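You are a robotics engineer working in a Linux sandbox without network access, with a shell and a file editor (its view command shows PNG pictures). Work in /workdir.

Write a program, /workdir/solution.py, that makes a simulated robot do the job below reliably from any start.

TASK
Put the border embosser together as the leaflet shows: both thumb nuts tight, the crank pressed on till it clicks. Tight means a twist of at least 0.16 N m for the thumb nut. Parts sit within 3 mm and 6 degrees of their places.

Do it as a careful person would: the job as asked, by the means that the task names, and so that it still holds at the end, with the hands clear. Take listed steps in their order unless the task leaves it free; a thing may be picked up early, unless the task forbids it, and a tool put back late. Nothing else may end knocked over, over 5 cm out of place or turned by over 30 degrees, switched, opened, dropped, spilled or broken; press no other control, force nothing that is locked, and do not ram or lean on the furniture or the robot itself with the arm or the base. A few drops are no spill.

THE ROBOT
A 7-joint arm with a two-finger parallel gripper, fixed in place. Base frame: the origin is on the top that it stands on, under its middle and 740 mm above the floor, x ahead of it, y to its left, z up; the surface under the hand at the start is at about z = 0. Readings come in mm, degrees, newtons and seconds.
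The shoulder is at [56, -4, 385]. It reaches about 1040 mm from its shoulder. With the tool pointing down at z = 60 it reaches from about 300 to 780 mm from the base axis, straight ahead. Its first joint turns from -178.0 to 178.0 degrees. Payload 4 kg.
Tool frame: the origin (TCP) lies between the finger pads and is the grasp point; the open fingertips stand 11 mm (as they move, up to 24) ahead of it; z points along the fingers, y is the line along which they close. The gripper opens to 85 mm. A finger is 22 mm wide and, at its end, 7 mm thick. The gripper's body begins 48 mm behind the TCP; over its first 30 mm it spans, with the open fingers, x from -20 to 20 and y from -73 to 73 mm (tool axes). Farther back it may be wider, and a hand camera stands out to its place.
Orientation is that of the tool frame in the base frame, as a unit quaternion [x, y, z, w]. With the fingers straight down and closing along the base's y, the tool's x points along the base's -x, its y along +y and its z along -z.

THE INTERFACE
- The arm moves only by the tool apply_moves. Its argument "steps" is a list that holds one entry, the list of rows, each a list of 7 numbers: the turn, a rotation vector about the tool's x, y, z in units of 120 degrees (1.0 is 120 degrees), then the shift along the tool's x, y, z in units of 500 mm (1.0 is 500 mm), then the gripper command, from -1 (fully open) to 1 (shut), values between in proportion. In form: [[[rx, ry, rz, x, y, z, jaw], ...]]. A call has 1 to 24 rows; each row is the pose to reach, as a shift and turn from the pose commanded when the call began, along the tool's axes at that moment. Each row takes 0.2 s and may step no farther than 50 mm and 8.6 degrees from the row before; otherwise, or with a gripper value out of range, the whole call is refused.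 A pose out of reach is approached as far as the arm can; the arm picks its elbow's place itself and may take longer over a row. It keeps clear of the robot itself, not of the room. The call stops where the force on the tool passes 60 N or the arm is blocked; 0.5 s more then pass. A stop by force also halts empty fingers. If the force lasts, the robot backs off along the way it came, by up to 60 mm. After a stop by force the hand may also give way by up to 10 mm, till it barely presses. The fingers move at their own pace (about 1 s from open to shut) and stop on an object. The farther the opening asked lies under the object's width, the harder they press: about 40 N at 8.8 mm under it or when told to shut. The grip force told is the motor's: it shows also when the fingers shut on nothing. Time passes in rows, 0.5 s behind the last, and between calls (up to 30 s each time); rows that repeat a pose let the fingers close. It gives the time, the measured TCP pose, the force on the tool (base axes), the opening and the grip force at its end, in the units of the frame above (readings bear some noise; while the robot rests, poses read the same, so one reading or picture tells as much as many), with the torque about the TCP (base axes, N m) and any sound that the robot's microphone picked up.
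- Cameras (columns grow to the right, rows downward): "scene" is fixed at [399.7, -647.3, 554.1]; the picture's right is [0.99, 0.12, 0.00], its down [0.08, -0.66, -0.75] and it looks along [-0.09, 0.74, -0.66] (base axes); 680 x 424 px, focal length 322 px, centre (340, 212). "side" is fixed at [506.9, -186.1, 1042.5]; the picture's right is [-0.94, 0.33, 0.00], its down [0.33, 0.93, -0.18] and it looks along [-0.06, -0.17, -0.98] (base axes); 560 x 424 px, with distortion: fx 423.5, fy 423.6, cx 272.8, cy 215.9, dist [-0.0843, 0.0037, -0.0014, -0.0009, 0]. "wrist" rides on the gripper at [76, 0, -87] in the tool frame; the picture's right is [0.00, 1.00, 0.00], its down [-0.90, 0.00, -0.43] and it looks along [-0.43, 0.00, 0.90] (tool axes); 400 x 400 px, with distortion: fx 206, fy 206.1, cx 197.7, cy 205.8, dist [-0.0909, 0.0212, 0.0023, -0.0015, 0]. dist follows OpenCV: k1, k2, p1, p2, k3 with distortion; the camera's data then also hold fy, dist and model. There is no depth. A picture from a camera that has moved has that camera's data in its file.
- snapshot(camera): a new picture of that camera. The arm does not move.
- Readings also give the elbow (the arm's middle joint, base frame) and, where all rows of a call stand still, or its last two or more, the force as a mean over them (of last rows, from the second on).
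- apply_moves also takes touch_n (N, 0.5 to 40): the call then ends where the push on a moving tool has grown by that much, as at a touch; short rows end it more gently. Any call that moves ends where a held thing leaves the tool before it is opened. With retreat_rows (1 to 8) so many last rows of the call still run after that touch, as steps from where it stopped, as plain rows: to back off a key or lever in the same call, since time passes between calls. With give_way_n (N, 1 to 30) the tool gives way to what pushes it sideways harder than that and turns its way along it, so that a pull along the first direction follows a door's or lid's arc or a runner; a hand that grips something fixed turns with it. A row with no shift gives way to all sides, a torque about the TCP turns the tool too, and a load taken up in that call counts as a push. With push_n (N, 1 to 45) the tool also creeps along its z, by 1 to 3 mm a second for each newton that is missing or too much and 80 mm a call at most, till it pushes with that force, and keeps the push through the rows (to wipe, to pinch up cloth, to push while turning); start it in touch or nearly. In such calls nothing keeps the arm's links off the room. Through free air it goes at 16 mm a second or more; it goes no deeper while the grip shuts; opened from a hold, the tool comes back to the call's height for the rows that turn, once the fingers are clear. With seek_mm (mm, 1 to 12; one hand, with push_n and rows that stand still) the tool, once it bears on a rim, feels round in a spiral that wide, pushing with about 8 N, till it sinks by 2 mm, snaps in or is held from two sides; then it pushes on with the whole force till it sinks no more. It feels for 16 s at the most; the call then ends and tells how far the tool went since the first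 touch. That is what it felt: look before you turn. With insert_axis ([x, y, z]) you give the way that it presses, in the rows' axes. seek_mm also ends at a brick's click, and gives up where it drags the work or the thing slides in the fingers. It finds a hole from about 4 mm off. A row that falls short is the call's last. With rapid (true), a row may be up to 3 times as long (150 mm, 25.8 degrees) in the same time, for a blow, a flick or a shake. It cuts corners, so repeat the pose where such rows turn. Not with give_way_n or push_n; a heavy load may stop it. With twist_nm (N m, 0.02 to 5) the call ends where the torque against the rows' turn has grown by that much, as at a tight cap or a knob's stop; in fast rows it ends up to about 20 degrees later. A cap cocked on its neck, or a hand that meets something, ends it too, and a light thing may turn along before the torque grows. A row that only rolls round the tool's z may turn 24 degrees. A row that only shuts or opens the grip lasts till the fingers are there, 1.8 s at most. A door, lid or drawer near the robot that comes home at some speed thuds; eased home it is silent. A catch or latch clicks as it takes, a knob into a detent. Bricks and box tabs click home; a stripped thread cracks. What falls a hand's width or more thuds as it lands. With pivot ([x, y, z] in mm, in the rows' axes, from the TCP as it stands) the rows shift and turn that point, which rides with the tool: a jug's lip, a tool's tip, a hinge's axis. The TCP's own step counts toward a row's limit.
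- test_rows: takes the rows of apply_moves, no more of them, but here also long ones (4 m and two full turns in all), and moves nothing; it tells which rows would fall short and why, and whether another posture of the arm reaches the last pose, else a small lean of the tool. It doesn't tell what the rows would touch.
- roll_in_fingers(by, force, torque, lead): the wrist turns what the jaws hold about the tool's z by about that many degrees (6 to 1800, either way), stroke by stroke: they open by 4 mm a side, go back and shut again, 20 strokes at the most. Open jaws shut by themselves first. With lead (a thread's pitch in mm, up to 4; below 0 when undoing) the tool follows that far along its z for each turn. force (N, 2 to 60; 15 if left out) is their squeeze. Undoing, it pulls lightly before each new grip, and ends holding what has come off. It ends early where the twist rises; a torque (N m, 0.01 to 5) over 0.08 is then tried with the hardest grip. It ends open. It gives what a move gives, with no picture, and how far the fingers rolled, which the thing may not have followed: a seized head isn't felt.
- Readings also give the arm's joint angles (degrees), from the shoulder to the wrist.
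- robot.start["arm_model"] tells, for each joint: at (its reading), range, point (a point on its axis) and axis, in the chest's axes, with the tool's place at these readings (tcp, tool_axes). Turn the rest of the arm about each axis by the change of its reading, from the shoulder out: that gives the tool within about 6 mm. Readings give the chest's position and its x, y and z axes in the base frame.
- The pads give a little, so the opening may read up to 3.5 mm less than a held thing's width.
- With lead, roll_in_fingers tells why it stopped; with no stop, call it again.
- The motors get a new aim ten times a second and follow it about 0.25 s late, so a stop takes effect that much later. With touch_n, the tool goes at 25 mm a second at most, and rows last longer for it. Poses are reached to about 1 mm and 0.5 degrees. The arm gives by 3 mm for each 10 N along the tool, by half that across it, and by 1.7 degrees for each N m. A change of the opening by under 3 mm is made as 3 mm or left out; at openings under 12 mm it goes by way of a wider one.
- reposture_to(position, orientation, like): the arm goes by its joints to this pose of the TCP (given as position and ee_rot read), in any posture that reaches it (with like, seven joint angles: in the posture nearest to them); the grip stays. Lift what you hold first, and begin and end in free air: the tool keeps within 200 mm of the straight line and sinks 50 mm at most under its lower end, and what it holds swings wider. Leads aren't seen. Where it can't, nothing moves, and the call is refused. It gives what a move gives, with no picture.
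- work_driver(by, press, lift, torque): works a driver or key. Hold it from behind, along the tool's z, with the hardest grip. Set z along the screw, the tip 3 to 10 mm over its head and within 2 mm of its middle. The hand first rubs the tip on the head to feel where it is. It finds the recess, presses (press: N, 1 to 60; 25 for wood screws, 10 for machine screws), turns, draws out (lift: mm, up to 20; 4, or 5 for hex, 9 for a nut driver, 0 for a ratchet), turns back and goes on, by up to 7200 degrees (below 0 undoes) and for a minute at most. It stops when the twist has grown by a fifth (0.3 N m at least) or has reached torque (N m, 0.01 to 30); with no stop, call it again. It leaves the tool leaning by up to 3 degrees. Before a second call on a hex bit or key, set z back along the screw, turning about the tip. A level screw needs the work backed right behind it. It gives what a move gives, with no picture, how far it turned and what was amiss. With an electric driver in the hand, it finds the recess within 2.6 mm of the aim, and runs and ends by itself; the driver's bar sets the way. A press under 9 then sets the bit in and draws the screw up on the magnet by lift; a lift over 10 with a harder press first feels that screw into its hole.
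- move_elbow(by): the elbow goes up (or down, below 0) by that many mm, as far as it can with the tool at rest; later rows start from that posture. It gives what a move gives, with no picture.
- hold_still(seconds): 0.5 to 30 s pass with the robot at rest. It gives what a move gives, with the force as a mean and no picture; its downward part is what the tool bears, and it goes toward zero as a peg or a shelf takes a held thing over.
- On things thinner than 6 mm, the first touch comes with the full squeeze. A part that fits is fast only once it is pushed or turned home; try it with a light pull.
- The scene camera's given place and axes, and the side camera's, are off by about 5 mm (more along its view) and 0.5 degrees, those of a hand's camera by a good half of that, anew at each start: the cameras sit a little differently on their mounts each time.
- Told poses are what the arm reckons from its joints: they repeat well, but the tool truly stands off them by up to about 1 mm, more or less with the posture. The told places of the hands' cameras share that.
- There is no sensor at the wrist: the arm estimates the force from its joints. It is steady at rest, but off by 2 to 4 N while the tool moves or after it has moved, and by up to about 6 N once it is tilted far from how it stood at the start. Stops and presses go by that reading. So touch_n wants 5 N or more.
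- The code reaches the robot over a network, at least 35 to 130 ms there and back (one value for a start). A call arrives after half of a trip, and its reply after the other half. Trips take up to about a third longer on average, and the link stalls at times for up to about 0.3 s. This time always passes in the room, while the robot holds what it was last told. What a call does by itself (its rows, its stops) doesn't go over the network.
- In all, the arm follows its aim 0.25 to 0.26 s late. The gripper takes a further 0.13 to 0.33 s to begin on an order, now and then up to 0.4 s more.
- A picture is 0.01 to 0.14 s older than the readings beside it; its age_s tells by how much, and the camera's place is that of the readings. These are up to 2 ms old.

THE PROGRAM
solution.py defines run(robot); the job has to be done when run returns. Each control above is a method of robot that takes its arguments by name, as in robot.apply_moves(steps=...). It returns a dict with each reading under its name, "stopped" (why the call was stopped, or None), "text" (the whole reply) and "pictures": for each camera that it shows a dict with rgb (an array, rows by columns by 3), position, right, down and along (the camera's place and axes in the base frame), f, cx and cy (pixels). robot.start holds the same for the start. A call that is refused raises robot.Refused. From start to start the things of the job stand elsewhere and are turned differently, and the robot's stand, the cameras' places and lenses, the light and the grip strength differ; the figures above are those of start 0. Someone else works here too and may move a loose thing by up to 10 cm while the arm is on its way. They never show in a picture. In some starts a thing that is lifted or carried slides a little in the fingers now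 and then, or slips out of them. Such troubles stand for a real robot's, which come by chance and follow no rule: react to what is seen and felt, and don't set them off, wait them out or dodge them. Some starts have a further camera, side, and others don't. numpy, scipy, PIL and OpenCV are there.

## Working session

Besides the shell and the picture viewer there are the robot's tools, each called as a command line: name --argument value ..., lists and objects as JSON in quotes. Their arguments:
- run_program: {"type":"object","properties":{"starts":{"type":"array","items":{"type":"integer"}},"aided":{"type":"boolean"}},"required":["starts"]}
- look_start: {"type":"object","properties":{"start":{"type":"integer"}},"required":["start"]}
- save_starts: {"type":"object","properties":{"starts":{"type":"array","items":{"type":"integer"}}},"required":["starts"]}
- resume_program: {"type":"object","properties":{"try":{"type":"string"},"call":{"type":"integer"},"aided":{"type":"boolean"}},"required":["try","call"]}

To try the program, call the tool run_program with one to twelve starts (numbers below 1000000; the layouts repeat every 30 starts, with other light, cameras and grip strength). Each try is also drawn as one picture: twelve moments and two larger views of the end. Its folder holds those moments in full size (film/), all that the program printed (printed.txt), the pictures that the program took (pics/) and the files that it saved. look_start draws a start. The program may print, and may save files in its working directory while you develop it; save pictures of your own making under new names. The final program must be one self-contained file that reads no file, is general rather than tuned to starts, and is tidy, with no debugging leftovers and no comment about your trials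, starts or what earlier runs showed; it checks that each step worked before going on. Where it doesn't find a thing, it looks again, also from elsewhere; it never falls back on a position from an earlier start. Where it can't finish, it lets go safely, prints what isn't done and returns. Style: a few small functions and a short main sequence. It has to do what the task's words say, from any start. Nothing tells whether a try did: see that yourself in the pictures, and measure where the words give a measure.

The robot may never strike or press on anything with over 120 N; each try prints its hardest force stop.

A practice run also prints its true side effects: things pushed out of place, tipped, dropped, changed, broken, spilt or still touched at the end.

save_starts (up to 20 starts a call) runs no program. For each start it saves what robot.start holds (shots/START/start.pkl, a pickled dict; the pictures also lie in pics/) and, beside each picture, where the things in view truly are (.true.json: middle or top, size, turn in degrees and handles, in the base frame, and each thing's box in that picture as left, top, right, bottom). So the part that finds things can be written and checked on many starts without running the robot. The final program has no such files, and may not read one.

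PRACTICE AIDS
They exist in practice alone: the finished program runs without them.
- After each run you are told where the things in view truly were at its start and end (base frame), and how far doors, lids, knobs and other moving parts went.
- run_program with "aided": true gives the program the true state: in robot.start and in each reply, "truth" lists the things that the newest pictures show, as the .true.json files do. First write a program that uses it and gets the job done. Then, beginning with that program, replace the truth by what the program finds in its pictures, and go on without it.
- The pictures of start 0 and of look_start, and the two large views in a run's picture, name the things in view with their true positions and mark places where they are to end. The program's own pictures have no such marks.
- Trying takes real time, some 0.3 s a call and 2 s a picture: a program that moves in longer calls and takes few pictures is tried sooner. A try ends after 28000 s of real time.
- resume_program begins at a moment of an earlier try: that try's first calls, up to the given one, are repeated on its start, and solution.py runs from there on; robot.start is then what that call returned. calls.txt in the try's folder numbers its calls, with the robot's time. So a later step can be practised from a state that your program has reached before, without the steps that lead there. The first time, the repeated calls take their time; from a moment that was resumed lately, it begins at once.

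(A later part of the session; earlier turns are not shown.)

```bash
cd /workdir && ls && wc -l src/*.py hooks.py && cat src/a_head.py src/b_shape.py src/c_parts.py
```

```text
build.sh
cal.pkl
cams.py
d1.py
d10.py
d11.py
d12.py
d13.py
d14.py
d15.py
d16.py
d17.py
d18.py
d19.py
d2.py
d3.py
d4.py
d5.py
d6.py
d6b.py
d7.py
d8.py
d9.py
dev.py
ed.py
g1.py
g2.py
g3.py
geo.py
h1.py
hooks.py
l0
l1
leaf.py
lib0.py
mont.py
old
paints.pk
pics
pv.py
runs
shots
solution.py
src
start0
t1.py
t2.py
t3.py
t4.py
t5.py
tab.py
v
xlib.py
xmodel.py
   99 src/a_head.py
  163 src/b_shape.py
   80 src/c_parts.py
  271 src/d_view.py
  148 src/e_arm.py
   59 src/f_room.py
  165 src/g_table.py
  124 src/h_plan.py
  205 src/i_work.py
   73 src/j_job.py
   79 hooks.py
 1466 total
"""Assembles the border embosser as its leaflet shows.

Parts are found by fitting their shapes to the edges in the wrist camera's pictures. A part that
lies askew or cannot be taken from straight above is first stood upright at a free place.
Lengths are in mm, angles in degrees, poses are 4 x 4 matrices.
"""
import collections
import functools
import itertools

import cv2
import numpy as np
from scipy.ndimage import maximum_filter1d
from scipy.spatial import cKDTree
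from scipy.spatial.transform import Rotation

UP = np.array([0.0, 0.0, 1.0])
MAT_COLOUR = (85, 100, 122)
PALETTE = {  # each paint's colours from shade to highlight, where the mat looks like MAT_COLOUR
    "mat": [(42, 50, 62), MAT_COLOUR, (115, 135, 162)],
    "wood": [(100, 85, 62), (208, 181, 136), (290, 255, 195)],
    "block": [(52, 41, 31), (113, 84, 58), (208, 160, 110), (270, 215, 150)],
    "teal": [(35, 54, 54), (114, 146, 138), (185, 230, 217)],
    "red": [(55, 18, 24), (115, 36, 48), (150, 80, 86), (195, 140, 142)],
    "bronze": [(46, 42, 42), (42, 30, 19), (95, 58, 28), (180, 116, 60), (235, 175, 100), (300, 260, 170)],
    "brass": [(58, 55, 38), (75, 65, 30), (150, 105, 35), (215, 172, 77), (290, 270, 160)],
    "dark": [(15, 16, 18), (47, 46, 46), (78, 76, 76)],
    "pale": [(100, 100, 100), (170, 168, 164), (300, 300, 295)],
    "steel": [(100, 98, 95), (180, 175, 170), (300, 300, 300)],
}
PAINTS = list(PALETTE)


class Failed(Exception):
    """A step did not work."""


# ---------------------------------------------------------------- poses

def pose(place=(0, 0, 0), turn=(0, 0, 0)):
    """Pose from a place and a rotation vector or matrix."""
    out = np.eye(4)
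    turn = np.asarray(turn, float)
    out[:3, :3] = turn if turn.ndim == 2 else cv2.Rodrigues(np.radians(turn))[0]
    out[:3, 3] = place
    return out


def shift(x=0, y=0, z=0):
    return pose((x, y, z))


def spin(x=0, y=0, z=0):
    return pose(turn=(x, y, z))


def inverse(frame):
    return pose(-frame[:3, :3].T @ frame[:3, 3], frame[:3, :3].T)


def apply(frame, points):
    return np.asarray(points, float) @ frame[:3, :3].T + frame[:3, 3]


def turn_of(frame):
    return Rotation.from_matrix(frame[:3, :3]).as_rotvec(degrees=True)


def unit(vector):
    return vector / (np.linalg.norm(vector, axis=-1, keepdims=True) + 1e-12)


def wrap(angle):
    return (angle + 180) % 360 - 180


def heading(vector):
    return np.degrees(np.arctan2(vector[1], vector[0]))


def tilt_of(frame):
    return np.degrees(np.arccos(np.clip(frame[2, 2], -1, 1)))


def distance(a, b):
    return np.linalg.norm(a[:3, 3] - b[:3, 3])


def levelled(frame, height):
    return pose((*frame[:2, 3], height), (0, 0, heading(frame[:3, 0])))


def axes(y, z):
    """Rotation matrix with this z axis and its y axis as near as can be to the given one."""
    z = unit(np.asarray(z, float))
    x = unit(np.cross(y, z))
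    return np.column_stack([x, np.cross(z, x), z])


# ---------------------------------------------------------------- shapes

def steps(low, high, gap, least=2):
    """Middles of equal pieces, each about gap long."""
    count = int(max(least, round((high - low) / gap)))
    return low + (np.arange(count) + 0.5) * (high - low) / count


def lattice(*ranges):
    return np.stack(np.meshgrid(*ranges, indexing="ij"), -1).reshape(-1, len(ranges)).astype(float)


def ring(x, radius, z, gap):
    """Points and tangents of a level circle."""
    angle = steps(0, 2 * np.pi, gap / radius, 10)
    cos, sin, length = np.cos(angle), np.sin(angle), 2 * np.pi * radius / len(angle)
    return np.c_[x + radius * cos, radius * sin, z + 0 * cos, -sin * length, cos * length, 0 * cos]


def segment(a, b, gap):
    span = np.subtract(b, a, dtype=float)
    share = steps(0, 1, gap / np.linalg.norm(span), 1)[:, None]
    return np.c_[a + share * span, np.tile(span / len(share), (len(share), 1))]


class Box:
    def __init__(self, x, y, width, depth, bottom, top, paint=None):
        self.low = np.array([x - width / 2, y - depth / 2, bottom], float)
        self.high = np.array([x + width / 2, y + depth / 2, top], float)
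        self.paint, self.profile = paint, []

    def edges(self, gap):
        corners = sorted(set(itertools.product(*zip(self.low, self.high))))
        return np.vstack([segment(a, b, gap) for a, b in itertools.combinations(corners, 2)
                          if sum(u != v for u, v in zip(a, b)) == 1])

    def patches(self, gap):
        """Points on the surface, with outward normals as long as their patch is large."""
        out = []
        for axis, (side, end) in itertools.product(range(3), ((-1, self.low), (1, self.high))):
            points = lattice(*[[end[k]] if k == axis else steps(self.low[k], self.high[k], gap, 1) for k in range(3)])
            area = np.delete(self.high - self.low, axis).prod() / len(points)
            out.append(np.c_[points, np.tile(np.eye(3)[axis] * side * area, (len(points), 1))])
        return np.vstack(out)

    def hides(self, points, rays, skin):
        a, b = (self.low + skin - points) / rays, (self.high - skin - points) / rays
        return np.maximum(np.minimum(a, b).max(1), 0) < np.maximum(a, b).min(1)


class Round:
    """A turned piece on an upright axis at x, given by the (radius, height) corners of its flank."""

    def __init__(self, profile, paint=None, x=0.0):
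        self.profile, self.paint, self.x = profile, paint, x

    def edges(self, gap):
        return np.vstack([ring(self.x, *corner, gap) for corner in (self.profile[0], self.profile[-1])])

    def patches(self, gap):
        corners = [(0, self.profile[0][1]), *self.profile, (0, self.profile[-1][1])]
        out = []
        for a, b in zip(corners, corners[1:]):
            for r, z, dr, dz in segment(a, b, gap):
                circle = ring(self.x, r, z, gap)
                length = np.linalg.norm(circle[:, 3:], axis=1)
                out.append(np.c_[circle[:, :3], circle[:, 4] * dz, -circle[:, 3] * dz, -dr * length])
        return np.vstack(out)

    def hides(self, points, rays, skin):
        off, flat = points[:, :2] - (self.x, 0), (rays[:, :2] ** 2).sum(1)
        mid = -(off * rays[:, :2]).sum(1) / flat
        hidden = False
        for (r0, bottom), (r1, top) in zip(self.profile, self.profile[1:]):
            half = np.sqrt(np.maximum(mid ** 2 - ((off ** 2).sum(1) - (min(r0, r1) - skin) ** 2) / flat, 0))
            a, b = (bottom + skin - points[:, 2]) / rays[:, 2], (top - skin - points[:, 2]) / rays[:, 2]
            enter = np.maximum(np.maximum(mid - half, np.minimum(a, b)), 0)
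            hidden = hidden | (enter < np.minimum(mid + half, np.maximum(a, b)))
        return hidden


def cylinder(radius, bottom, top, paint=None, x=0.0):
    return Round([(radius, bottom), (radius, top)], paint, x)


def surface(piece, gap):
    return np.vstack([piece.edges(gap)[:, :3], piece.patches(gap)[:, :3]])


class Shape:
    """A solid of boxes and turned pieces, with round holes (x, radius, height) and flat marks on it."""

    def __init__(self, pieces, holes=(), marks=(), gap=2.5):
        self.pieces = pieces
        edges = [each.edges(gap) for each in (*pieces, *marks)] + [ring(*hole, gap) for hole in holes]
        self.edges = np.vstack(edges)
        self.mirrored = np.vstack([(each[:, :3] - each[:, :3].mean(0)) * (k < len(pieces) and pieces[k].paint == "steel")
                                   for k, each in enumerate(edges)])
        self.flanks = np.vstack([np.zeros((0, 6))] + [segment((each.x, *a), (each.x, *b), gap) for each in pieces
                                                      for a, b in zip(each.profile, each.profile[1:])])
        patches = [each.patches(1.8 * gap) for each in pieces]
        self.hulls = [(each.paint, each.edges(2 * gap + 5)[:, :3] if each.profile else lattice(*zip(each.low, each.high)))
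                      for each in pieces]
        self.points = np.vstack([each.edges(gap)[:, :3] for each in pieces] + [each[:, :3] for each in patches])
        self.middle = (self.points.min(0) + self.points.max(0)) / 2
        self.radius = np.linalg.norm(self.points - self.middle, axis=1).max()
        self.patches = np.vstack([np.c_[each, np.full(len(each), PAINTS.index(piece.paint) if piece.paint else -1)]
                                  for piece, each in zip(pieces, patches)])
        for x, radius, z in holes:
            off = self.patches[:, :3] - (x, 0, z)
            self.patches[(np.hypot(off[:, 0], off[:, 1]) < radius) & (abs(off[:, 2]) < 0.1), 6] = -1
        self.patches = self.patches[self.patches[:, 6] >= 0]

    def skin(self):
        """Points close together all over the surface."""
        return np.vstack([surface(each, 1.8) for each in self.pieces]).astype(np.float32)

    def hides(self, points, eye):
        """Whether the solid stands between each point and the eye (all in its own axes)."""
        rays = eye - points + 1e-9
        return np.any([piece.hides(points, rays, 0.1) for piece in self.pieces], axis=0)

    def outline(self, eye, up):
        """Points and tangents of the edges and contours that show; steel's lower edges mirror the floor."""
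        x, r, z, _, dr, dz = self.flanks.T
        cos = (r - dr / dz * (z - eye[2])) / (np.hypot(eye[0] - x, eye[1]) + 1e-6)
        lines = [self.edges[self.mirrored @ up > -1]]
        for side in (1, -1):
            angle = np.arctan2(eye[1], eye[0] - x) + side * np.arccos(np.clip(cos, -1, 1))
            c, s = np.cos(angle), np.sin(angle)
            lines.append(np.c_[x + r * c, r * s, z, dr * c, dr * s, dz][abs(cos) < 1])
        lines = np.vstack(lines)
        return lines[~self.hides(lines[:, :3], eye)]

    def faces(self, eye, up):
        """Points, seen areas and paints of the patches that show; steel is pale only where it faces up."""
        points, normals, paints = self.patches[:, :3], self.patches[:, 3:6], self.patches[:, 6].astype(int)
        area = (normals * unit(eye - points)).sum(1)
        keep = (area > 0) & ((paints != PAINTS.index("steel")) | (unit(normals) @ up > 0.8))
        keep[keep] = ~self.hides(points[keep], eye)
        return points[keep], area[keep], paints[keep]


class Thing:
    """A shape at a pose in the base frame, with the share of it that the pictures bore out."""

    def __init__(self, shape, place, share=1.0):
        self.shape, self.pose, self.share = shape, place, share

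    @property
    def middle(self):
        return apply(self.pose, self.shape.middle)

    def hides(self, points, eye):
        ray, off = points.mean(0) - eye, self.middle - eye
        miss = np.linalg.norm(off - ray * np.clip(off @ ray / (ray @ ray), 0, 1))
        if miss > self.shape.radius + np.linalg.norm(np.ptp(points, axis=0)) / 2:
            return np.zeros(len(points), bool)
        back = inverse(self.pose)
        return self.shape.hides(apply(back, points), apply(back, eye))


# ---------------------------------------------------------------- the kit

class Kind(Shape):
    """A sort of loose part: its shape, the paint it is told by and the ways it may lie and be held.

    A hold is (x, lowest z, highest z, width, turn): the line that the pads bear on, and the way they
    close, in degrees from y. The part looks the same every period degrees about z; 0 means round.
    """

    def __init__(self, name, paint, pieces, holds, holes=(), lies=((90, 0),), period=0, reversible=False, gap=2.0):
        super().__init__(pieces, holes, gap=gap)
        self.name, self.paint, self.holds, self.period = name, paint, holds, period
        self.flips = [np.eye(4)] + [shift(z=2 * self.middle[2]) @ spin(x=180)] * reversible
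        self.mark = self.patches[self.patches[:, 6] == PAINTS.index(paint), :3].mean(0)
        self.rests = [self.resting(spin(z=yaw) @ spin(y=tilt) @ spin(z=roll)) for tilt, roll in ((0, 0), *lies)
                      for yaw in range(0, 360 if tilt % 180 else period or 1, 15 if self.radius > 20 else 30)]

    def resting(self, turn):
        """Turned so, with its paint over the origin and its lowest point at z = 0."""
        return shift(*-apply(turn, self.mark)[:2], -apply(turn, self.points)[:, 2].min()) @ turn


def roller(name, paint, length, tilts):
    pieces = [cylinder(3.7, 0, 16.5, "steel"), cylinder(14.8, 16.5, 51.5, paint), cylinder(3.7, 51.5, length, "steel")]
    return Kind(name, paint, pieces, [(0, 18, 50, 30, 0)], lies=[(tilt, 0) for tilt in tilts],
                reversible=length == 68, gap=2.5)


BUSH = Kind("bush", "bronze", [cylinder(7.2, 0, 8, "bronze"), cylinder(11, 8, 16.7, "bronze")], [(0, 8, 16.5, 22, 0)],
            [(0, 4, 0), (0, 4, 16.7)], [(tilt, 0) for tilt in (30, 60, 90, 120, 150, 180)])
NUT = Kind("thumb nut", "dark", [cylinder(8, 0, 3.5, "dark"), cylinder(14, 3.5, 14, "dark")], [(0, 4, 14, 28, 0)],
           [(0, 4, 0), (0, 4, 14)], [(tilt, 0) for tilt in (20, 42, 90, 140, 180)])
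BRASS = roller("brass roller", "brass", 86, (55, 72, 90, 108))
RUBBER = roller("rubber roller", "dark", 68, (55, 72, 90))
GUIDE = Kind("strip guide", "pale",
             [Box(0, 0, 20, 12, 0, 13, "pale")] + [Box(x, 0, 8.6, 12, 13, 52, "pale") for x in (5.7, -5.7)],
             [(0, 4, 50, 20, 90), (0, 4, 50, 12, 0)], lies=[(90, 0), (90, 90), (180, 0)], period=180, gap=2.5)
SLEEVE = Kind("spacer sleeve", "steel", [cylinder(9, 0, 46.5, "steel")], [(0, 2, 44.5, 18, 0)],
              [(0, 4.1, 0), (0, 4.1, 46.5)], reversible=True)
PLATE = Kind("bridge plate", "teal", [Box(0, 0, 152, 30, 0, 8, "teal")], [(0, 0, 8, 30, 0)],
             [(x, r, z) for x, r in ((15.3, 7.4), (-15.3, 7.4), (62, 4.5), (-62, 4.5)) for z in (0, 8)],
             lies=[(0, 7), (90, 90)], period=180, reversible=True, gap=3)
CRANK = Kind("hand crank", "red",
             [cylinder(9.7, 0, 17.2, "steel"), Box(28, 0, 39.5, 10.5, 10.5, 16.5, "steel"),
              Round([(4.8, 16.5), (7, 22), (7, 41), (6, 44.5), (3, 46.3)], "red", x=41)],
             [(0, 0, 17, 20, 0), (0, 0, 17, 20, 180), *((41, 22, 41, 14, turn) for turn in range(0, 360, 90))],
             [(0, 4, 0)], [(15, 0), (90, 86), (90, 274), (76, 80), (76, 280), (90, 97), (90, 263)], period=360, gap=2.5)
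STOCK = {PLATE: 1, BRASS: 1, RUBBER: 1, CRANK: 1, GUIDE: 2, NUT: 2, BUSH: 4, SLEEVE: 2}

BASE = Shape([Box(0, 0, 164, 92, 0, 16, "teal"), Box(50, -32, 48, 16, 15.7, 16.05, "red"),
              cylinder(4, 16, 84, "steel", 62), cylinder(4, 16, 84, "steel", -62)], [(15.3, 7.6, 16), (-15.3, 7.6, 16)],
             [Box(0, y, 21.4, 13.4, 16, 16) for y in (29, -29)], gap=4)
BOARD = Shape([Box(0, -50, 700, 300, -8, 0, "mat")], gap=15)
LAID_OUT = Shape([*BOARD.pieces, Box(0, 0, 164, 92, 0, 16, "teal"), Box(0, -102, 152, 30, 10, 18, "teal")], gap=10)
BLOCKS = Shape([Box(170, 30, 32, 32, 0, 17, "block"), Box(-170, 30, 32, 32, 0, 17, "block"),
                Box(40, -102, 8, 36, 0, 10, "block"), Box(-40, -102, 8, 36, 0, 10, "block"),
                Box(22, -163, 8, 18, 0, 11, "block")])
LEAFLET = Shape([Box(0, 148.5, 420, 297, -2, 0, "pale")], gap=10)
LEAFLET_ROOM = Shape([Box(0, 200, 640, 160, 0, 270)], gap=40)
BACK_WALL = Shape([Box(0, 400, 900, 20, 0, 330)], gap=40)
ROBOT = Shape([Box(15, 46, 210, 348, 0, 100, "dark"), cylinder(125, 0, 75, "pale"), cylinder(55, 100, 450, "pale", 60),
               Box(-60, 185, 70, 70, 100, 900, "mat")], gap=20)
MAT_TOP = 8.0

Seat = collections.namedtuple("Seat", "kind place depth aside play", defaults=(0, 0, 0))
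SEATS = [  # the leaflet's order: where each part sits on the base, how deep it slides, how far aside it comes down
    Seat(BUSH, shift(-15.3, 0, 8), 8), Seat(BUSH, shift(15.3, 0, 8), 8),
    Seat(RUBBER, shift(-15.3, 0, 8.4), 16.5), Seat(BRASS, shift(15.3, 0, 8.4), 16.5, 3),
    Seat(GUIDE, shift(0, 29, 8), 8), Seat(GUIDE, shift(0, -29, 8), 8),
    Seat(SLEEVE, shift(-62, 0, 16), 68), Seat(SLEEVE, shift(62, 0, 16), 68),
    Seat(PLATE, shift(0, 0, 62.5), 32),
    Seat(BUSH, shift(-15.3, 0, 62.5), 14), Seat(BUSH, shift(15.3, 0, 62.5), 32),
    Seat(NUT, shift(-62, 0, 78.7), 5.3, play=6), Seat(NUT, shift(62, 0, 78.7), 5.3, play=6),
    Seat(CRANK, shift(15.3, 0, 79.3), 15, play=9)]
HOLDERS = [Seat(PLATE, shift(0, -102, 10))]
HOLDERS += [Seat(kind, shift(x, 30, 0.5), 16.5) for kind in (BRASS, RUBBER) for x in (170, -170)]
HOLDERS += [Seat(CRANK, shift(22, -163) @ spin(z=yaw) @ shift(-26)) for yaw in range(-150, 181, 30) if yaw != 90]
NUT_HOME, PITCH = 70.5, 1.25
```

```bash
cd /workdir && cat src/d_view.py src/e_arm.py src/f_room.py
```

```text
# ---------------------------------------------------------------- pictures

class Camera:
    """What is learnt about a camera: its pose from the TCP and the gains that even out its colours."""

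    def __init__(self, picture, origin):
        frame = self.frame(picture, origin)
        self.mount = shift(*apply(inverse(frame), picture["position"]))
        self.gains = np.ones(3)

    @staticmethod
    def frame(picture, origin):
        return pose(origin, np.column_stack([picture[key] for key in ("right", "down", "along")]))


def colour_features(colours):
    """Warmth, greenness and brightness, each in units of its spread on one paint."""
    red, green, blue = np.moveaxis(colours, -1, 0)
    total = red + green + blue + 30
    return np.stack([(red - blue) / total / 0.04, (green - (red + blue) / 2) / total / 0.02, np.log(total) / 0.22], -1)


class View:
    """One picture, with maps of how well each pixel fits an edge or a paint."""
    RIM, WAYS = 120, 8

    def __init__(self, picture, camera, tool=None, opening=None):
        self.picture, self.camera = picture, camera
        self.frame = camera.frame(picture, picture["position"] if tool is None else tool[:3, 3])
        self.image = cv2.GaussianBlur(picture["rgb"].astype(np.float32), (0, 0), 0.7)
        self.clear = np.zeros(self.image.shape[:2], np.uint8)
        self.clear[2:-2, 2:-2] = 1
        self.others, self.maps, self.taken = [], None, None
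        if tool is not None:
            corners = [lattice(*zip(*box)) for box in hand_boxes(opening)[[0, 1, 2, 4, 5, 6]]]
            corners += [lattice((-20, 20), (side * opening * 0.4, side * 110), (-35, -50)) for side in (1, -1)]
            self.clear[int(0.82 * len(self.clear)):] = 0
            self.clear[self.covered([apply(tool, each) for each in corners])] = 0

    @property
    def pose(self):
        return self.frame @ self.camera.mount

    def project(self, points, mount=None):
        local = apply(inverse(self.frame @ (self.camera.mount if mount is None else mount)), points)
        x, y = np.moveaxis(np.clip(local[..., :2] / np.maximum(local[..., 2:], 1), -1.6, 1.6), -1, 0)
        k1, k2, p1, p2, k3 = self.picture.get("dist", np.zeros(5))
        r = x * x + y * y
        radial = 1 + r * (k1 + r * (k2 + r * k3))
        u = x * radial + 2 * p1 * x * y + p2 * (r + 2 * x * x)
        v = y * radial + 2 * p2 * x * y + p1 * (r + 2 * y * y)
        f = self.picture["f"]
        return np.stack([f * u + self.picture["cx"], self.picture.get("fy", f) * v + self.picture["cy"]], -1)

    def covered(self, solids):
        """The pixels within the hull of any of these sets of points."""
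        mask = np.zeros_like(self.clear)
        for points in solids:
            ahead = apply(inverse(self.pose), points)[:, 2] > 10
            if ahead.sum() > 2:
                cv2.fillConvexPoly(mask, cv2.convexHull(np.round(self.project(points[ahead])).astype(np.int32)), 1)
        return mask > 0

    def at(self, image, pixels):
        rows, columns = image.shape[:2]
        return image[np.clip(np.rint(pixels[..., 1]), 0, rows - 1).astype(int),
                     np.clip(np.rint(pixels[..., 0]), 0, columns - 1).astype(int)]

    def likeness(self):
        """For each paint, how much each pixel looks like it."""
        features = colour_features(self.image * self.camera.gains).astype(np.float32)
        out = {}
        for paint, ramp in PALETTE.items():
            shades = np.vstack([np.linspace(a, b, 5) for a, b in zip(ramp, ramp[1:])])
            shades = colour_features(np.minimum(shades, 255 * self.camera.gains)).astype(np.float32)
            nearest = (features ** 2).sum(-1) + ((shades ** 2).sum(1) - 2 * features @ shades.T).min(-1)
            out[paint] = np.exp(-nearest / 4).astype(np.float16)
        return out

    def edginess(self):
        """For each way across, how much each pixel looks like an edge."""
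        image = np.sqrt(cv2.GaussianBlur(self.image, (0, 0), 0.8) + 10)
        across, down = (cv2.Sobel(image, -1, *order) / 8 for order in ((1, 0), (0, 1)))
        slopes = [np.linalg.norm(across * np.cos(way) + down * np.sin(way), axis=2)
                  for way in np.arange(self.WAYS) * np.pi / self.WAYS]
        return [(np.minimum(np.maximum(slope - 0.5 * slopes[k - self.WAYS // 2], 0) / 0.6, 1) - 0.25).astype(np.float16)
                for k, slope in enumerate(slopes)]

    def expect(self, others):
        """Makes the maps: a pixel speaks for a paint as far as the other things do not account for it."""
        self.others = others
        like = self.likeness
        mat = self.covered([apply(each.pose, BOARD.points) for each in others if each.shape is BOARD])
        backdrop = np.maximum(np.where(mat, like["mat"], like["wood"]), 0.25).astype(np.float32)
        self.taken = np.zeros((*mat.shape, len(PAINTS)), bool)
        for k, paint in enumerate(PAINTS):
            mask = self.covered([apply(each.pose, hull) for each in others for own, hull in each.shape.hulls if own == paint])
            mask = self.taken[..., k] = cv2.dilate(mask.astype(np.uint8), np.ones((5, 5))) > 0
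            backdrop[mask] = np.maximum(backdrop[mask], like[paint][mask])
        printed = self.covered([apply(each.pose, LEAFLET.points) for each in others if each.shape is LEAFLET])
        backdrop[printed] = np.maximum(backdrop[printed], 0.6)
        layers = np.array([like[paint] - backdrop for paint in PAINTS] + self.edginess) * self.clear
        self.maps = np.pad((100 * layers).astype(np.int8), ((0, 0), (self.RIM, self.RIM), (self.RIM, self.RIM)))

    def cells(self, layers, pixels):
        """Flat indices into the maps."""
        _, rows, columns = self.maps.shape
        column, row = np.clip(np.rint(pixels).astype(int) + self.RIM, 0, (columns - 1, rows - 1)).T
        return (layers * rows + row) * columns + column

    def open_to(self, points):
        """Whether each point shows, as far as the hand and the other things go."""
        hidden = self.at(self.clear, self.project(points)) == 0
        for each in self.others if len(points) else ():
            hidden |= each.hides(points, self.pose[:3, 3])
        return ~hidden

    def faces(self, shape, place):
        """Points of the visible surface in the base frame, their paints, cells in the maps and areas."""
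        points, areas, paints = shape.faces(apply(inverse(place), self.pose[:3, 3]), place[2, :3])
        points = apply(place, points)
        return points, paints, self.cells(paints, self.project(points)), areas

    def lines(self, shape, place):
        """Model points of the visible outline, their pixels, normals in the picture and weights as areas."""
        lines = shape.outline(apply(inverse(place), self.pose[:3, 3]), place[2, :3])
        pixels = self.project(apply(place, lines[:, :3]))
        along = self.project(apply(place, lines[:, :3] + 0.1 * lines[:, 3:])) - pixels
        scale = np.linalg.norm(apply(place, shape.middle) - self.pose[:3, 3]) / self.picture["f"]
        return lines[:, :3], pixels, unit(along[:, ::-1] * (-1, 1)), 40 * scale * np.linalg.norm(along, axis=1)

    def tally(self, shape, place, shifts):
        """How well the shape fits at each of these small shifts from the pose."""
        _, _, cells, areas = self.faces(shape, place)
        _, pixels, normals, lengths = self.lines(shape, place)
        ways = np.rint(np.arctan2(normals[:, 1], normals[:, 0]) * self.WAYS / np.pi).astype(int) % self.WAYS
        cells = np.r_[cells, self.cells(len(PAINTS) + ways, pixels)]
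        middle = apply(place, shape.middle)
        moves = np.rint(self.project(middle + shifts) - self.project(middle)).astype(int) @ (1, self.maps.shape[2])
        moves, back = np.unique(moves, return_inverse=True)
        return (self.maps.take(moves[:, None] + cells, mode="clip") @ np.r_[areas, lengths].astype(np.float32))[back] / 100

    def rate(self, shape, place):
        """How much of the shape's paint and outline is found, how much of them shows and how much is hidden."""
        patches, paints, cells, areas = self.faces(shape, place)
        telling = ~self.at(self.taken, self.project(patches))[np.arange(len(paints)), paints]
        points, pixels, _, lengths = self.lines(shape, place)
        _, found, _, weights = self.match(shape, place, 1.5)
        scores = np.r_[self.maps.take(cells) / 100, weights * np.exp(-((found - pixels) ** 2).sum(1) / 0.8) - 0.2]
        shows = self.open_to(np.vstack([patches, apply(place, points)]))
        sizes = np.r_[areas * (0.3 + 0.7 * telling), lengths]
        return np.array([scores @ (sizes * shows), sizes @ shows, sizes @ ~shows])

    def match(self, shape, place, span):
        """For each outline point, the picture's edge within span pixels of it, and a weight."""
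        points, pixels, normals, _ = self.lines(shape, place)
        offsets = np.arange(-span - 1.5, span + 1.6, 0.25)
        grid = (pixels[:, None] + offsets[:, None] * normals[:, None]).astype(np.float32)
        colours = np.sqrt(np.maximum(cv2.remap(self.image, grid[..., 0], grid[..., 1], cv2.INTER_CUBIC), 0) + 10)
        slope = np.linalg.norm(colours[:, 8:] - colours[:, :-8], axis=2)
        left, mid, right, offsets = slope[:, :-4], slope[:, 2:-2], slope[:, 4:], offsets[6:-6]
        peaks = (mid >= slope[:, 1:-3]) & (mid >= slope[:, 3:-1])
        worth = peaks * mid / (mid + 1.5) * np.exp(-0.5 * (offsets / span) ** 2)
        best = np.arange(len(points)), worth.argmax(1)
        fine = np.clip((left - right)[best] / ((left - 2 * mid + right)[best] - 1e-6) / 4, -0.25, 0.25)
        weight = peaks[best] * np.clip(mid[best] - 0.3, 0, 1) * self.open_to(apply(place, points))
        return points, pixels + (offsets[best[1]] + fine)[:, None] * normals, normals, weight


FREE, LEVEL = np.diag((0.02, 0.02, 0.2, 0.05, 0.05, 0.02)), np.diag((0.02, 0.02, 10, 30, 30, 0.02))


def refine(shape, views, place, stiffness, spans=(4, 3, 2, 1.5)):
    """Moves a pose till the shape's outline lies on the pictures' edges; stiffness weighs its shift and turn."""
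    prior = place
    for span in spans:
        matches = [view.match(shape, place, span) for view in views]

        def misfit(change):
            moved = nudged(shape, place, change)
            off = np.r_[apply(moved, shape.middle) - apply(prior, shape.middle), turn_of(moved @ inverse(prior))]
            return np.concatenate([((view.project(apply(moved, points)) - found) * normals).sum(1)
                                   for view, (points, found, normals, _) in zip(views, matches)] + [stiffness @ off])
        place = nudged(shape, place, robust_step(misfit, 6, np.concatenate([m[3] for m in matches]), span / 4))
    return place


def nudged(shape, place, change):
    """The pose shifted, and turned about the shape's middle, in base axes."""
    middle = apply(place, shape.middle)
    return pose(middle + change[:3], change[3:]) @ shift(*-middle) @ place


def robust_step(misfit, count, weights, scale):
    """Gauss-Newton step that discounts outliers; misfits beyond the weights count in full."""
    start = misfit(np.zeros(count))
    slopes = np.column_stack([(misfit(row) - start) / 0.01 for row in np.eye(count) * 0.01])
    change, trust = np.zeros(count), np.ones(len(start))
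    for _ in range(5):
        trust[:len(weights)] = weights / (1 + ((start + slopes @ change)[:len(weights)] / scale) ** 2)
        change = -np.linalg.solve(slopes.T @ (slopes * trust[:, None]) + 1e-3 * np.eye(count), slopes.T @ (start * trust))
    return change


def rate(shape, views, place):
    """The evidence for the shape at this pose, as a share of what could have been seen."""
    found, shown, hidden = sum(view.rate(shape, place) for view in views)
    return found / (shown + 0.15 * hidden + 300)


def grid(reach, step, lifts=(0,)):
    span = np.arange(-reach, reach + 0.1, step)
    return lattice(span, span, lifts)


def search(shape, views, places, shifts):
    """Each of the poses at its best shift, the best fitting first."""
    tallies = np.array([sum(view.tally(shape, place, shifts) for view in views) for place in places])
    return [shift(*shifts[tallies[k].argmax()]) @ places[k] for k in np.argsort(-tallies.max(1))]


def narrow_down(shape, views, place, *stages):
    """Searches on the level, stage by stage; a stage is the reach of its shifts and of its turns."""
    for reach, turn in stages:
        turns = [nudged(shape, place, (0, 0, 0, 0, 0, yaw)) for yaw in np.linspace(-turn, turn, 9)]
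        place = search(shape, views, turns, grid(reach, reach / 10))[0]
    return place


def spots(views, paint, frame, xs, ys, heights, size, count):
    """The places, on a grid in the frame, where the views agree most on a blob of this paint."""
    best = []
    for height in heights:
        points = apply(frame, lattice(xs, ys, [0])) * (1, 1, 0) + (0, 0, height)
        votes, seen = np.zeros((2, len(points)), np.float32)
        for view in views:
            pixels = view.project(points)
            votes += np.maximum(view.maps.take(view.cells(PAINTS.index(paint), pixels)), -10) / 100
            seen += view.at(view.clear, pixels)
        votes = (votes / (seen + 0.5)).reshape(len(xs), -1)
        votes = cv2.GaussianBlur(votes, (0, 0), size) - 0.8 * np.maximum(cv2.GaussianBlur(votes, (0, 0), 4 * size), 0)
        peaks = np.flatnonzero(votes == cv2.dilate(votes, np.ones((9, 9))))
        best += [(votes.flat[k], points[k]) for k in peaks if votes.flat[k] > 0.05]
    out = []
    for _, point in sorted(best, key=lambda each: -each[0]):
        if len(out) < count and all(np.linalg.norm((point - other)[:2]) > 15 for other in out):
            out.append(point)
    return out


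def calibrate(camera, views, base):
    """Finds the camera's mount together with the base's pose; the base stands level at its known height."""
    told = camera.mount
    for span in (8, 6, 4, 3, 2, 1.5):
        matches = [view.match(BASE, base, span) for view in views]

        def changed(change):
            return base @ pose((*change[:2], 0), (0, 0, change[2])), camera.mount @ pose(change[3:6], change[6:])

        def misfit(change):
            place, mount = changed(change)
            off = inverse(told) @ mount
            return np.concatenate([((view.project(apply(place, points), mount) - found) * normals).sum(1)
                                   for view, (points, found, normals, _) in zip(views, matches)]
                                  + [0.1 * off[:3, 3], turn_of(off)])
        base, camera.mount = changed(robust_step(misfit, 9, np.concatenate([m[3] for m in matches]), span / 4))
    return base


# ---------------------------------------------------------------- the arm

SHOULDER = np.array([60.0, 0.0, 385.0])
UPPER_ARM, FOREARM, WRIST = 421.0, 314.0, 309.0
OPEN = 85.0
EYE = (76, 0, -87)
CRUISE, CARRY = 100.0, 35.0  # least heights on the way, empty and with a part


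def tip_depth(opening):
    """How far the fingertips stand ahead of the TCP."""
    return min(24.0, np.sqrt(57.15 ** 2 - (opening / 2 - 5.3) ** 2) - 32.4)


def hand_boxes(opening):
    """Boxes round the fingers (the first eight), the gripper's body, the wrist and the cameras."""
    half, tip = opening / 2, tip_depth(opening)
    finger = [((-11, half, tip - 20), (11, half + 8, tip)),
              ((-12, half, tip - 40), (12, half + 15, tip - 20)),
              ((-16, half + 2, tip - 58), (16, half + 30, tip - 38)),
              ((-20, max(0, half - 14), -78), (20, max(half + 31, 58), tip - 56))]
    other = [((a[0], -b[1], a[2]), (b[0], -a[1], b[2])) for a, b in finger]
    body = [((-20, -45, -78), (20, 45, -48)), ((-40, -45, -140), (40, 45, -72)), ((-48, -48, -360), (48, 48, -125)),
            ((35, -16, -120), (100, 16, -80)), ((-65, -20, -125), (-35, 20, -85)), ((35, -52, -155), (80, 52, -112))]
    return np.array(finger + other + body, float)


def bearing(place):
    return heading(place[:3, 3] - SHOULDER)


def downward(point, roll=0.0):
    """Tool pose with the fingers straight down and the last joint at about this angle."""
    return pose(point, (0, 0, heading(SHOULDER - point) + roll)) @ spin(y=180)


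def elbow_for(wrist):
    """The elbow's highest place for this place of the wrist."""
    span = wrist - SHOULDER
    length = np.linalg.norm(span)
    along = (UPPER_ARM ** 2 - FOREARM ** 2 + length ** 2) / (2 * length)
    rise = unit(UP - span * span[2] / length ** 2)
    return SHOULDER + span / length * along + rise * np.sqrt(max(UPPER_ARM ** 2 - along ** 2, 0))


def roll_of(tool):
    """How far the tool is rolled from the middle of the last joint's range."""
    out = unit((apply(tool, (0, 0, -WRIST)) - SHOULDER) * (1, 1, 0))
    middle = axes(np.cross(out, UP), tool[:3, 2])
    return -heading(middle.T @ tool[:3, 0])


def reachable(tool):
    wrist = apply(tool, (0, 0, -WRIST))
    bend = unit(wrist - elbow_for(wrist)) @ tool[:3, 2]
    return (262 < np.linalg.norm(wrist - SHOULDER) < 715 and np.linalg.norm((wrist - SHOULDER)[:2]) > 200
            and bend > -0.3 and abs(roll_of(tool)) < 140)


def part_way(start, goal, share):
    """A pose on the straight way; the roll never passes through the last joint's end."""
    roll = roll_of(goal) - roll_of(start)
    swing = turn_of(inverse(start) @ goal @ spin(z=roll))
    return pose(start[:3, 3] * (1 - share) + goal[:3, 3] * share,
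                (start @ spin(*swing * share) @ spin(z=-roll * share))[:3, :3])


def between(start, goal, step=45.0, turn=8.0):
    """Poses on the straight way to the goal, no farther apart than step and turn."""
    angle = 11 * np.linalg.norm(turn_of(inverse(start) @ part_way(start, goal, 0.1)))
    count = int(np.ceil(max(1, distance(start, goal) / step, angle / turn)))
    return [part_way(start, goal, k / count) for k in range(1, count + 1)]


def thinned(poses, step, turn=8.0):
    """Rows along a chain of poses, each as long as step and turn allow."""
    fine = [each for a, b in zip(poses, poses[1:]) for each in between(a, b, step / 4, turn / 4)]
    rows = [poses[0]]
    for this, following in zip(fine, fine[1:]):
        if distance(rows[-1], following) > step or np.linalg.norm(turn_of(inverse(rows[-1]) @ following)) > turn:
            rows.append(this)
    return rows[1:] + [poses[-1]]


class Arm:
    """Moves the robot to poses in its base frame and keeps its last readings."""

    def __init__(self, robot):
        self.robot, self.jaws = robot, OPEN
        self.read(robot.start)

    def read(self, reply):
        self.reply, self.opening = reply, reply["opening"]
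        self.pose = pose(reply["position"], Rotation.from_quat(reply["ee_rot"]).as_matrix())

    @property
    def holding(self):
        return self.opening > self.jaws + 4 and self.reply["finger_force"] > 5

    @property
    def flipped(self):
        return abs(self.reply["joint angles"][4]) > 110

    def steps(self, poses):
        """Rows for these poses; their turns run on past half a circle."""
        rows, turn = [], np.zeros(3)
        for each in inverse(self.pose) @ np.array(poses):
            short = turn_of(each)
            turn = min(short, short - 360 * unit(short), key=lambda option: np.linalg.norm(option - turn))
            rows.append(np.r_[turn / 120, each[:3, 3] / 500, np.clip(1 - 2 * self.jaws / OPEN, -1, 1)].tolist())
        return [rows]

    def can_follow(self, poses):
        some = [poses[round(k)] for k in np.linspace(0, len(poses) - 1, min(24, len(poses)))]
        return "every row" in self.robot.test_rows(steps=self.steps(some))["text"]

    def follow(self, poses, **options):
        """Goes through the poses; tells whether nothing stopped it."""
        rows = list(poses)
        while rows:
            rows[:1] = between(self.pose, rows[0], 49, 8.5) if "twist_nm" not in options else rows[:1]
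            self.read(self.robot.apply_moves(steps=self.steps(rows[:24]), **options))
            if self.reply["stopped"]:
                return False
            rows = rows[24:]
        return True

    def move(self, goal, step=45.0, **options):
        return self.follow(between(self.pose, goal, step), **options)

    def rise(self, height, step=45.0):
        return self.move(shift(z=height) @ self.pose, step)

    def grip(self, opening):
        self.jaws = opening
        self.follow([self.pose])

    def settle(self):
        self.read(self.robot.hold_still(seconds=0.5))

    def recentre(self, tool):
        """Goes high up to this upright pose, in the plain posture: elbow up, wrist unflipped."""
        self.rise(max(0, tool[2, 3] - self.pose[2, 3]))
        self.read(self.robot.reposture_to(
            position=tool[:3, 3].tolist(), orientation=Rotation.from_matrix(tool[:3, :3]).as_quat().tolist(),
            like=[float(bearing(tool)), 25, 0, 90, 0, 65, float(roll_of(tool))]))


# ---------------------------------------------------------------- room to move

@functools.cache
def hand_points(opening):
    """Points all over the hand, in tool axes."""
    boxes = [Box(*(low + high)[:2] / 2, *(high - low)[:2], low[2], high[2]) for low, high in hand_boxes(opening)]
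    return np.vstack([surface(box, gap) for box, gap in zip(boxes, (3, 5, 8, 8) * 2 + (10,) * 6)])


class Relief:
    """The height of the things round a point, each grown sideways by a margin."""

    def __init__(self, things, centre, margin, cell=1.0, count=640):
        self.corner, self.cell, self.count = np.asarray(centre)[:2] - cell * count / 2, cell, count
        heights = np.zeros(count * count, np.float32)
        for each in things:
            if np.linalg.norm((each.middle - centre)[:2]) < each.shape.radius + cell * count / 2:
                points = apply(each.pose, each.shape.skin)
                np.maximum.at(heights, self.cells(points[:, 0], points[:, 1]), points[:, 2].astype(np.float32))
        heights = heights.reshape(count, count)
        heights[[0, -1]] = heights[:, [0, -1]] = 0
        size = 2 * max(1, round(margin / cell)) + 1
        self.heights = cv2.dilate(heights, cv2.getStructuringElement(cv2.MORPH_ELLIPSE, (size, size)))

    def cells(self, x, y):
        row, column = (np.clip((value - low) / self.cell, 0, self.count - 1).astype(int)
                       for value, low in zip((x, y), self.corner))
        return row * self.count + column

    def under(self, points):
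        return self.heights.take(self.cells(points[..., 0], points[..., 1]))

    def clearance(self, points):
        """The least height of the points above the relief; they run along the last axis but one."""
        return (points[..., 2] - self.under(points)).min(-1)


def about_shoulder(angle):
    return shift(*SHOULDER) @ spin(z=angle) @ shift(*-SHOULDER)


def way_over(relief, start, goal, load, lowest):
    """Poses that swing round the shoulder from above the start to above the goal.

    They keep the load's points clear of the relief and no lower than lowest, and rise and sink only once.
    """
    first, last = bearing(start), bearing(goal)
    ends = about_shoulder(-first) @ start, about_shoulder(-last) @ goal
    count = int(max(len(between(*ends, 20, 6)), abs(last - first) / 2, 2))
    way = [about_shoulder(first + share * (last - first)) @ part_way(*ends, share) for share in np.linspace(0, 1, count + 1)]
    points = np.array([apply(each, load) for each in way])
    lifts = np.maximum(12 - relief.clearance(points), lowest - points[..., 2].min(1))
    needs = np.array([each[2, 3] for each in way]) + lifts
    ramp = needs - lifts
    needs = np.maximum(maximum_filter1d(needs, 5), ramp)
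    heights = np.minimum(np.maximum.accumulate(needs), np.maximum.accumulate(needs[::-1])[::-1])
    return [shift(z=height - each[2, 3]) @ each for each, height in zip(way, heights)]
```

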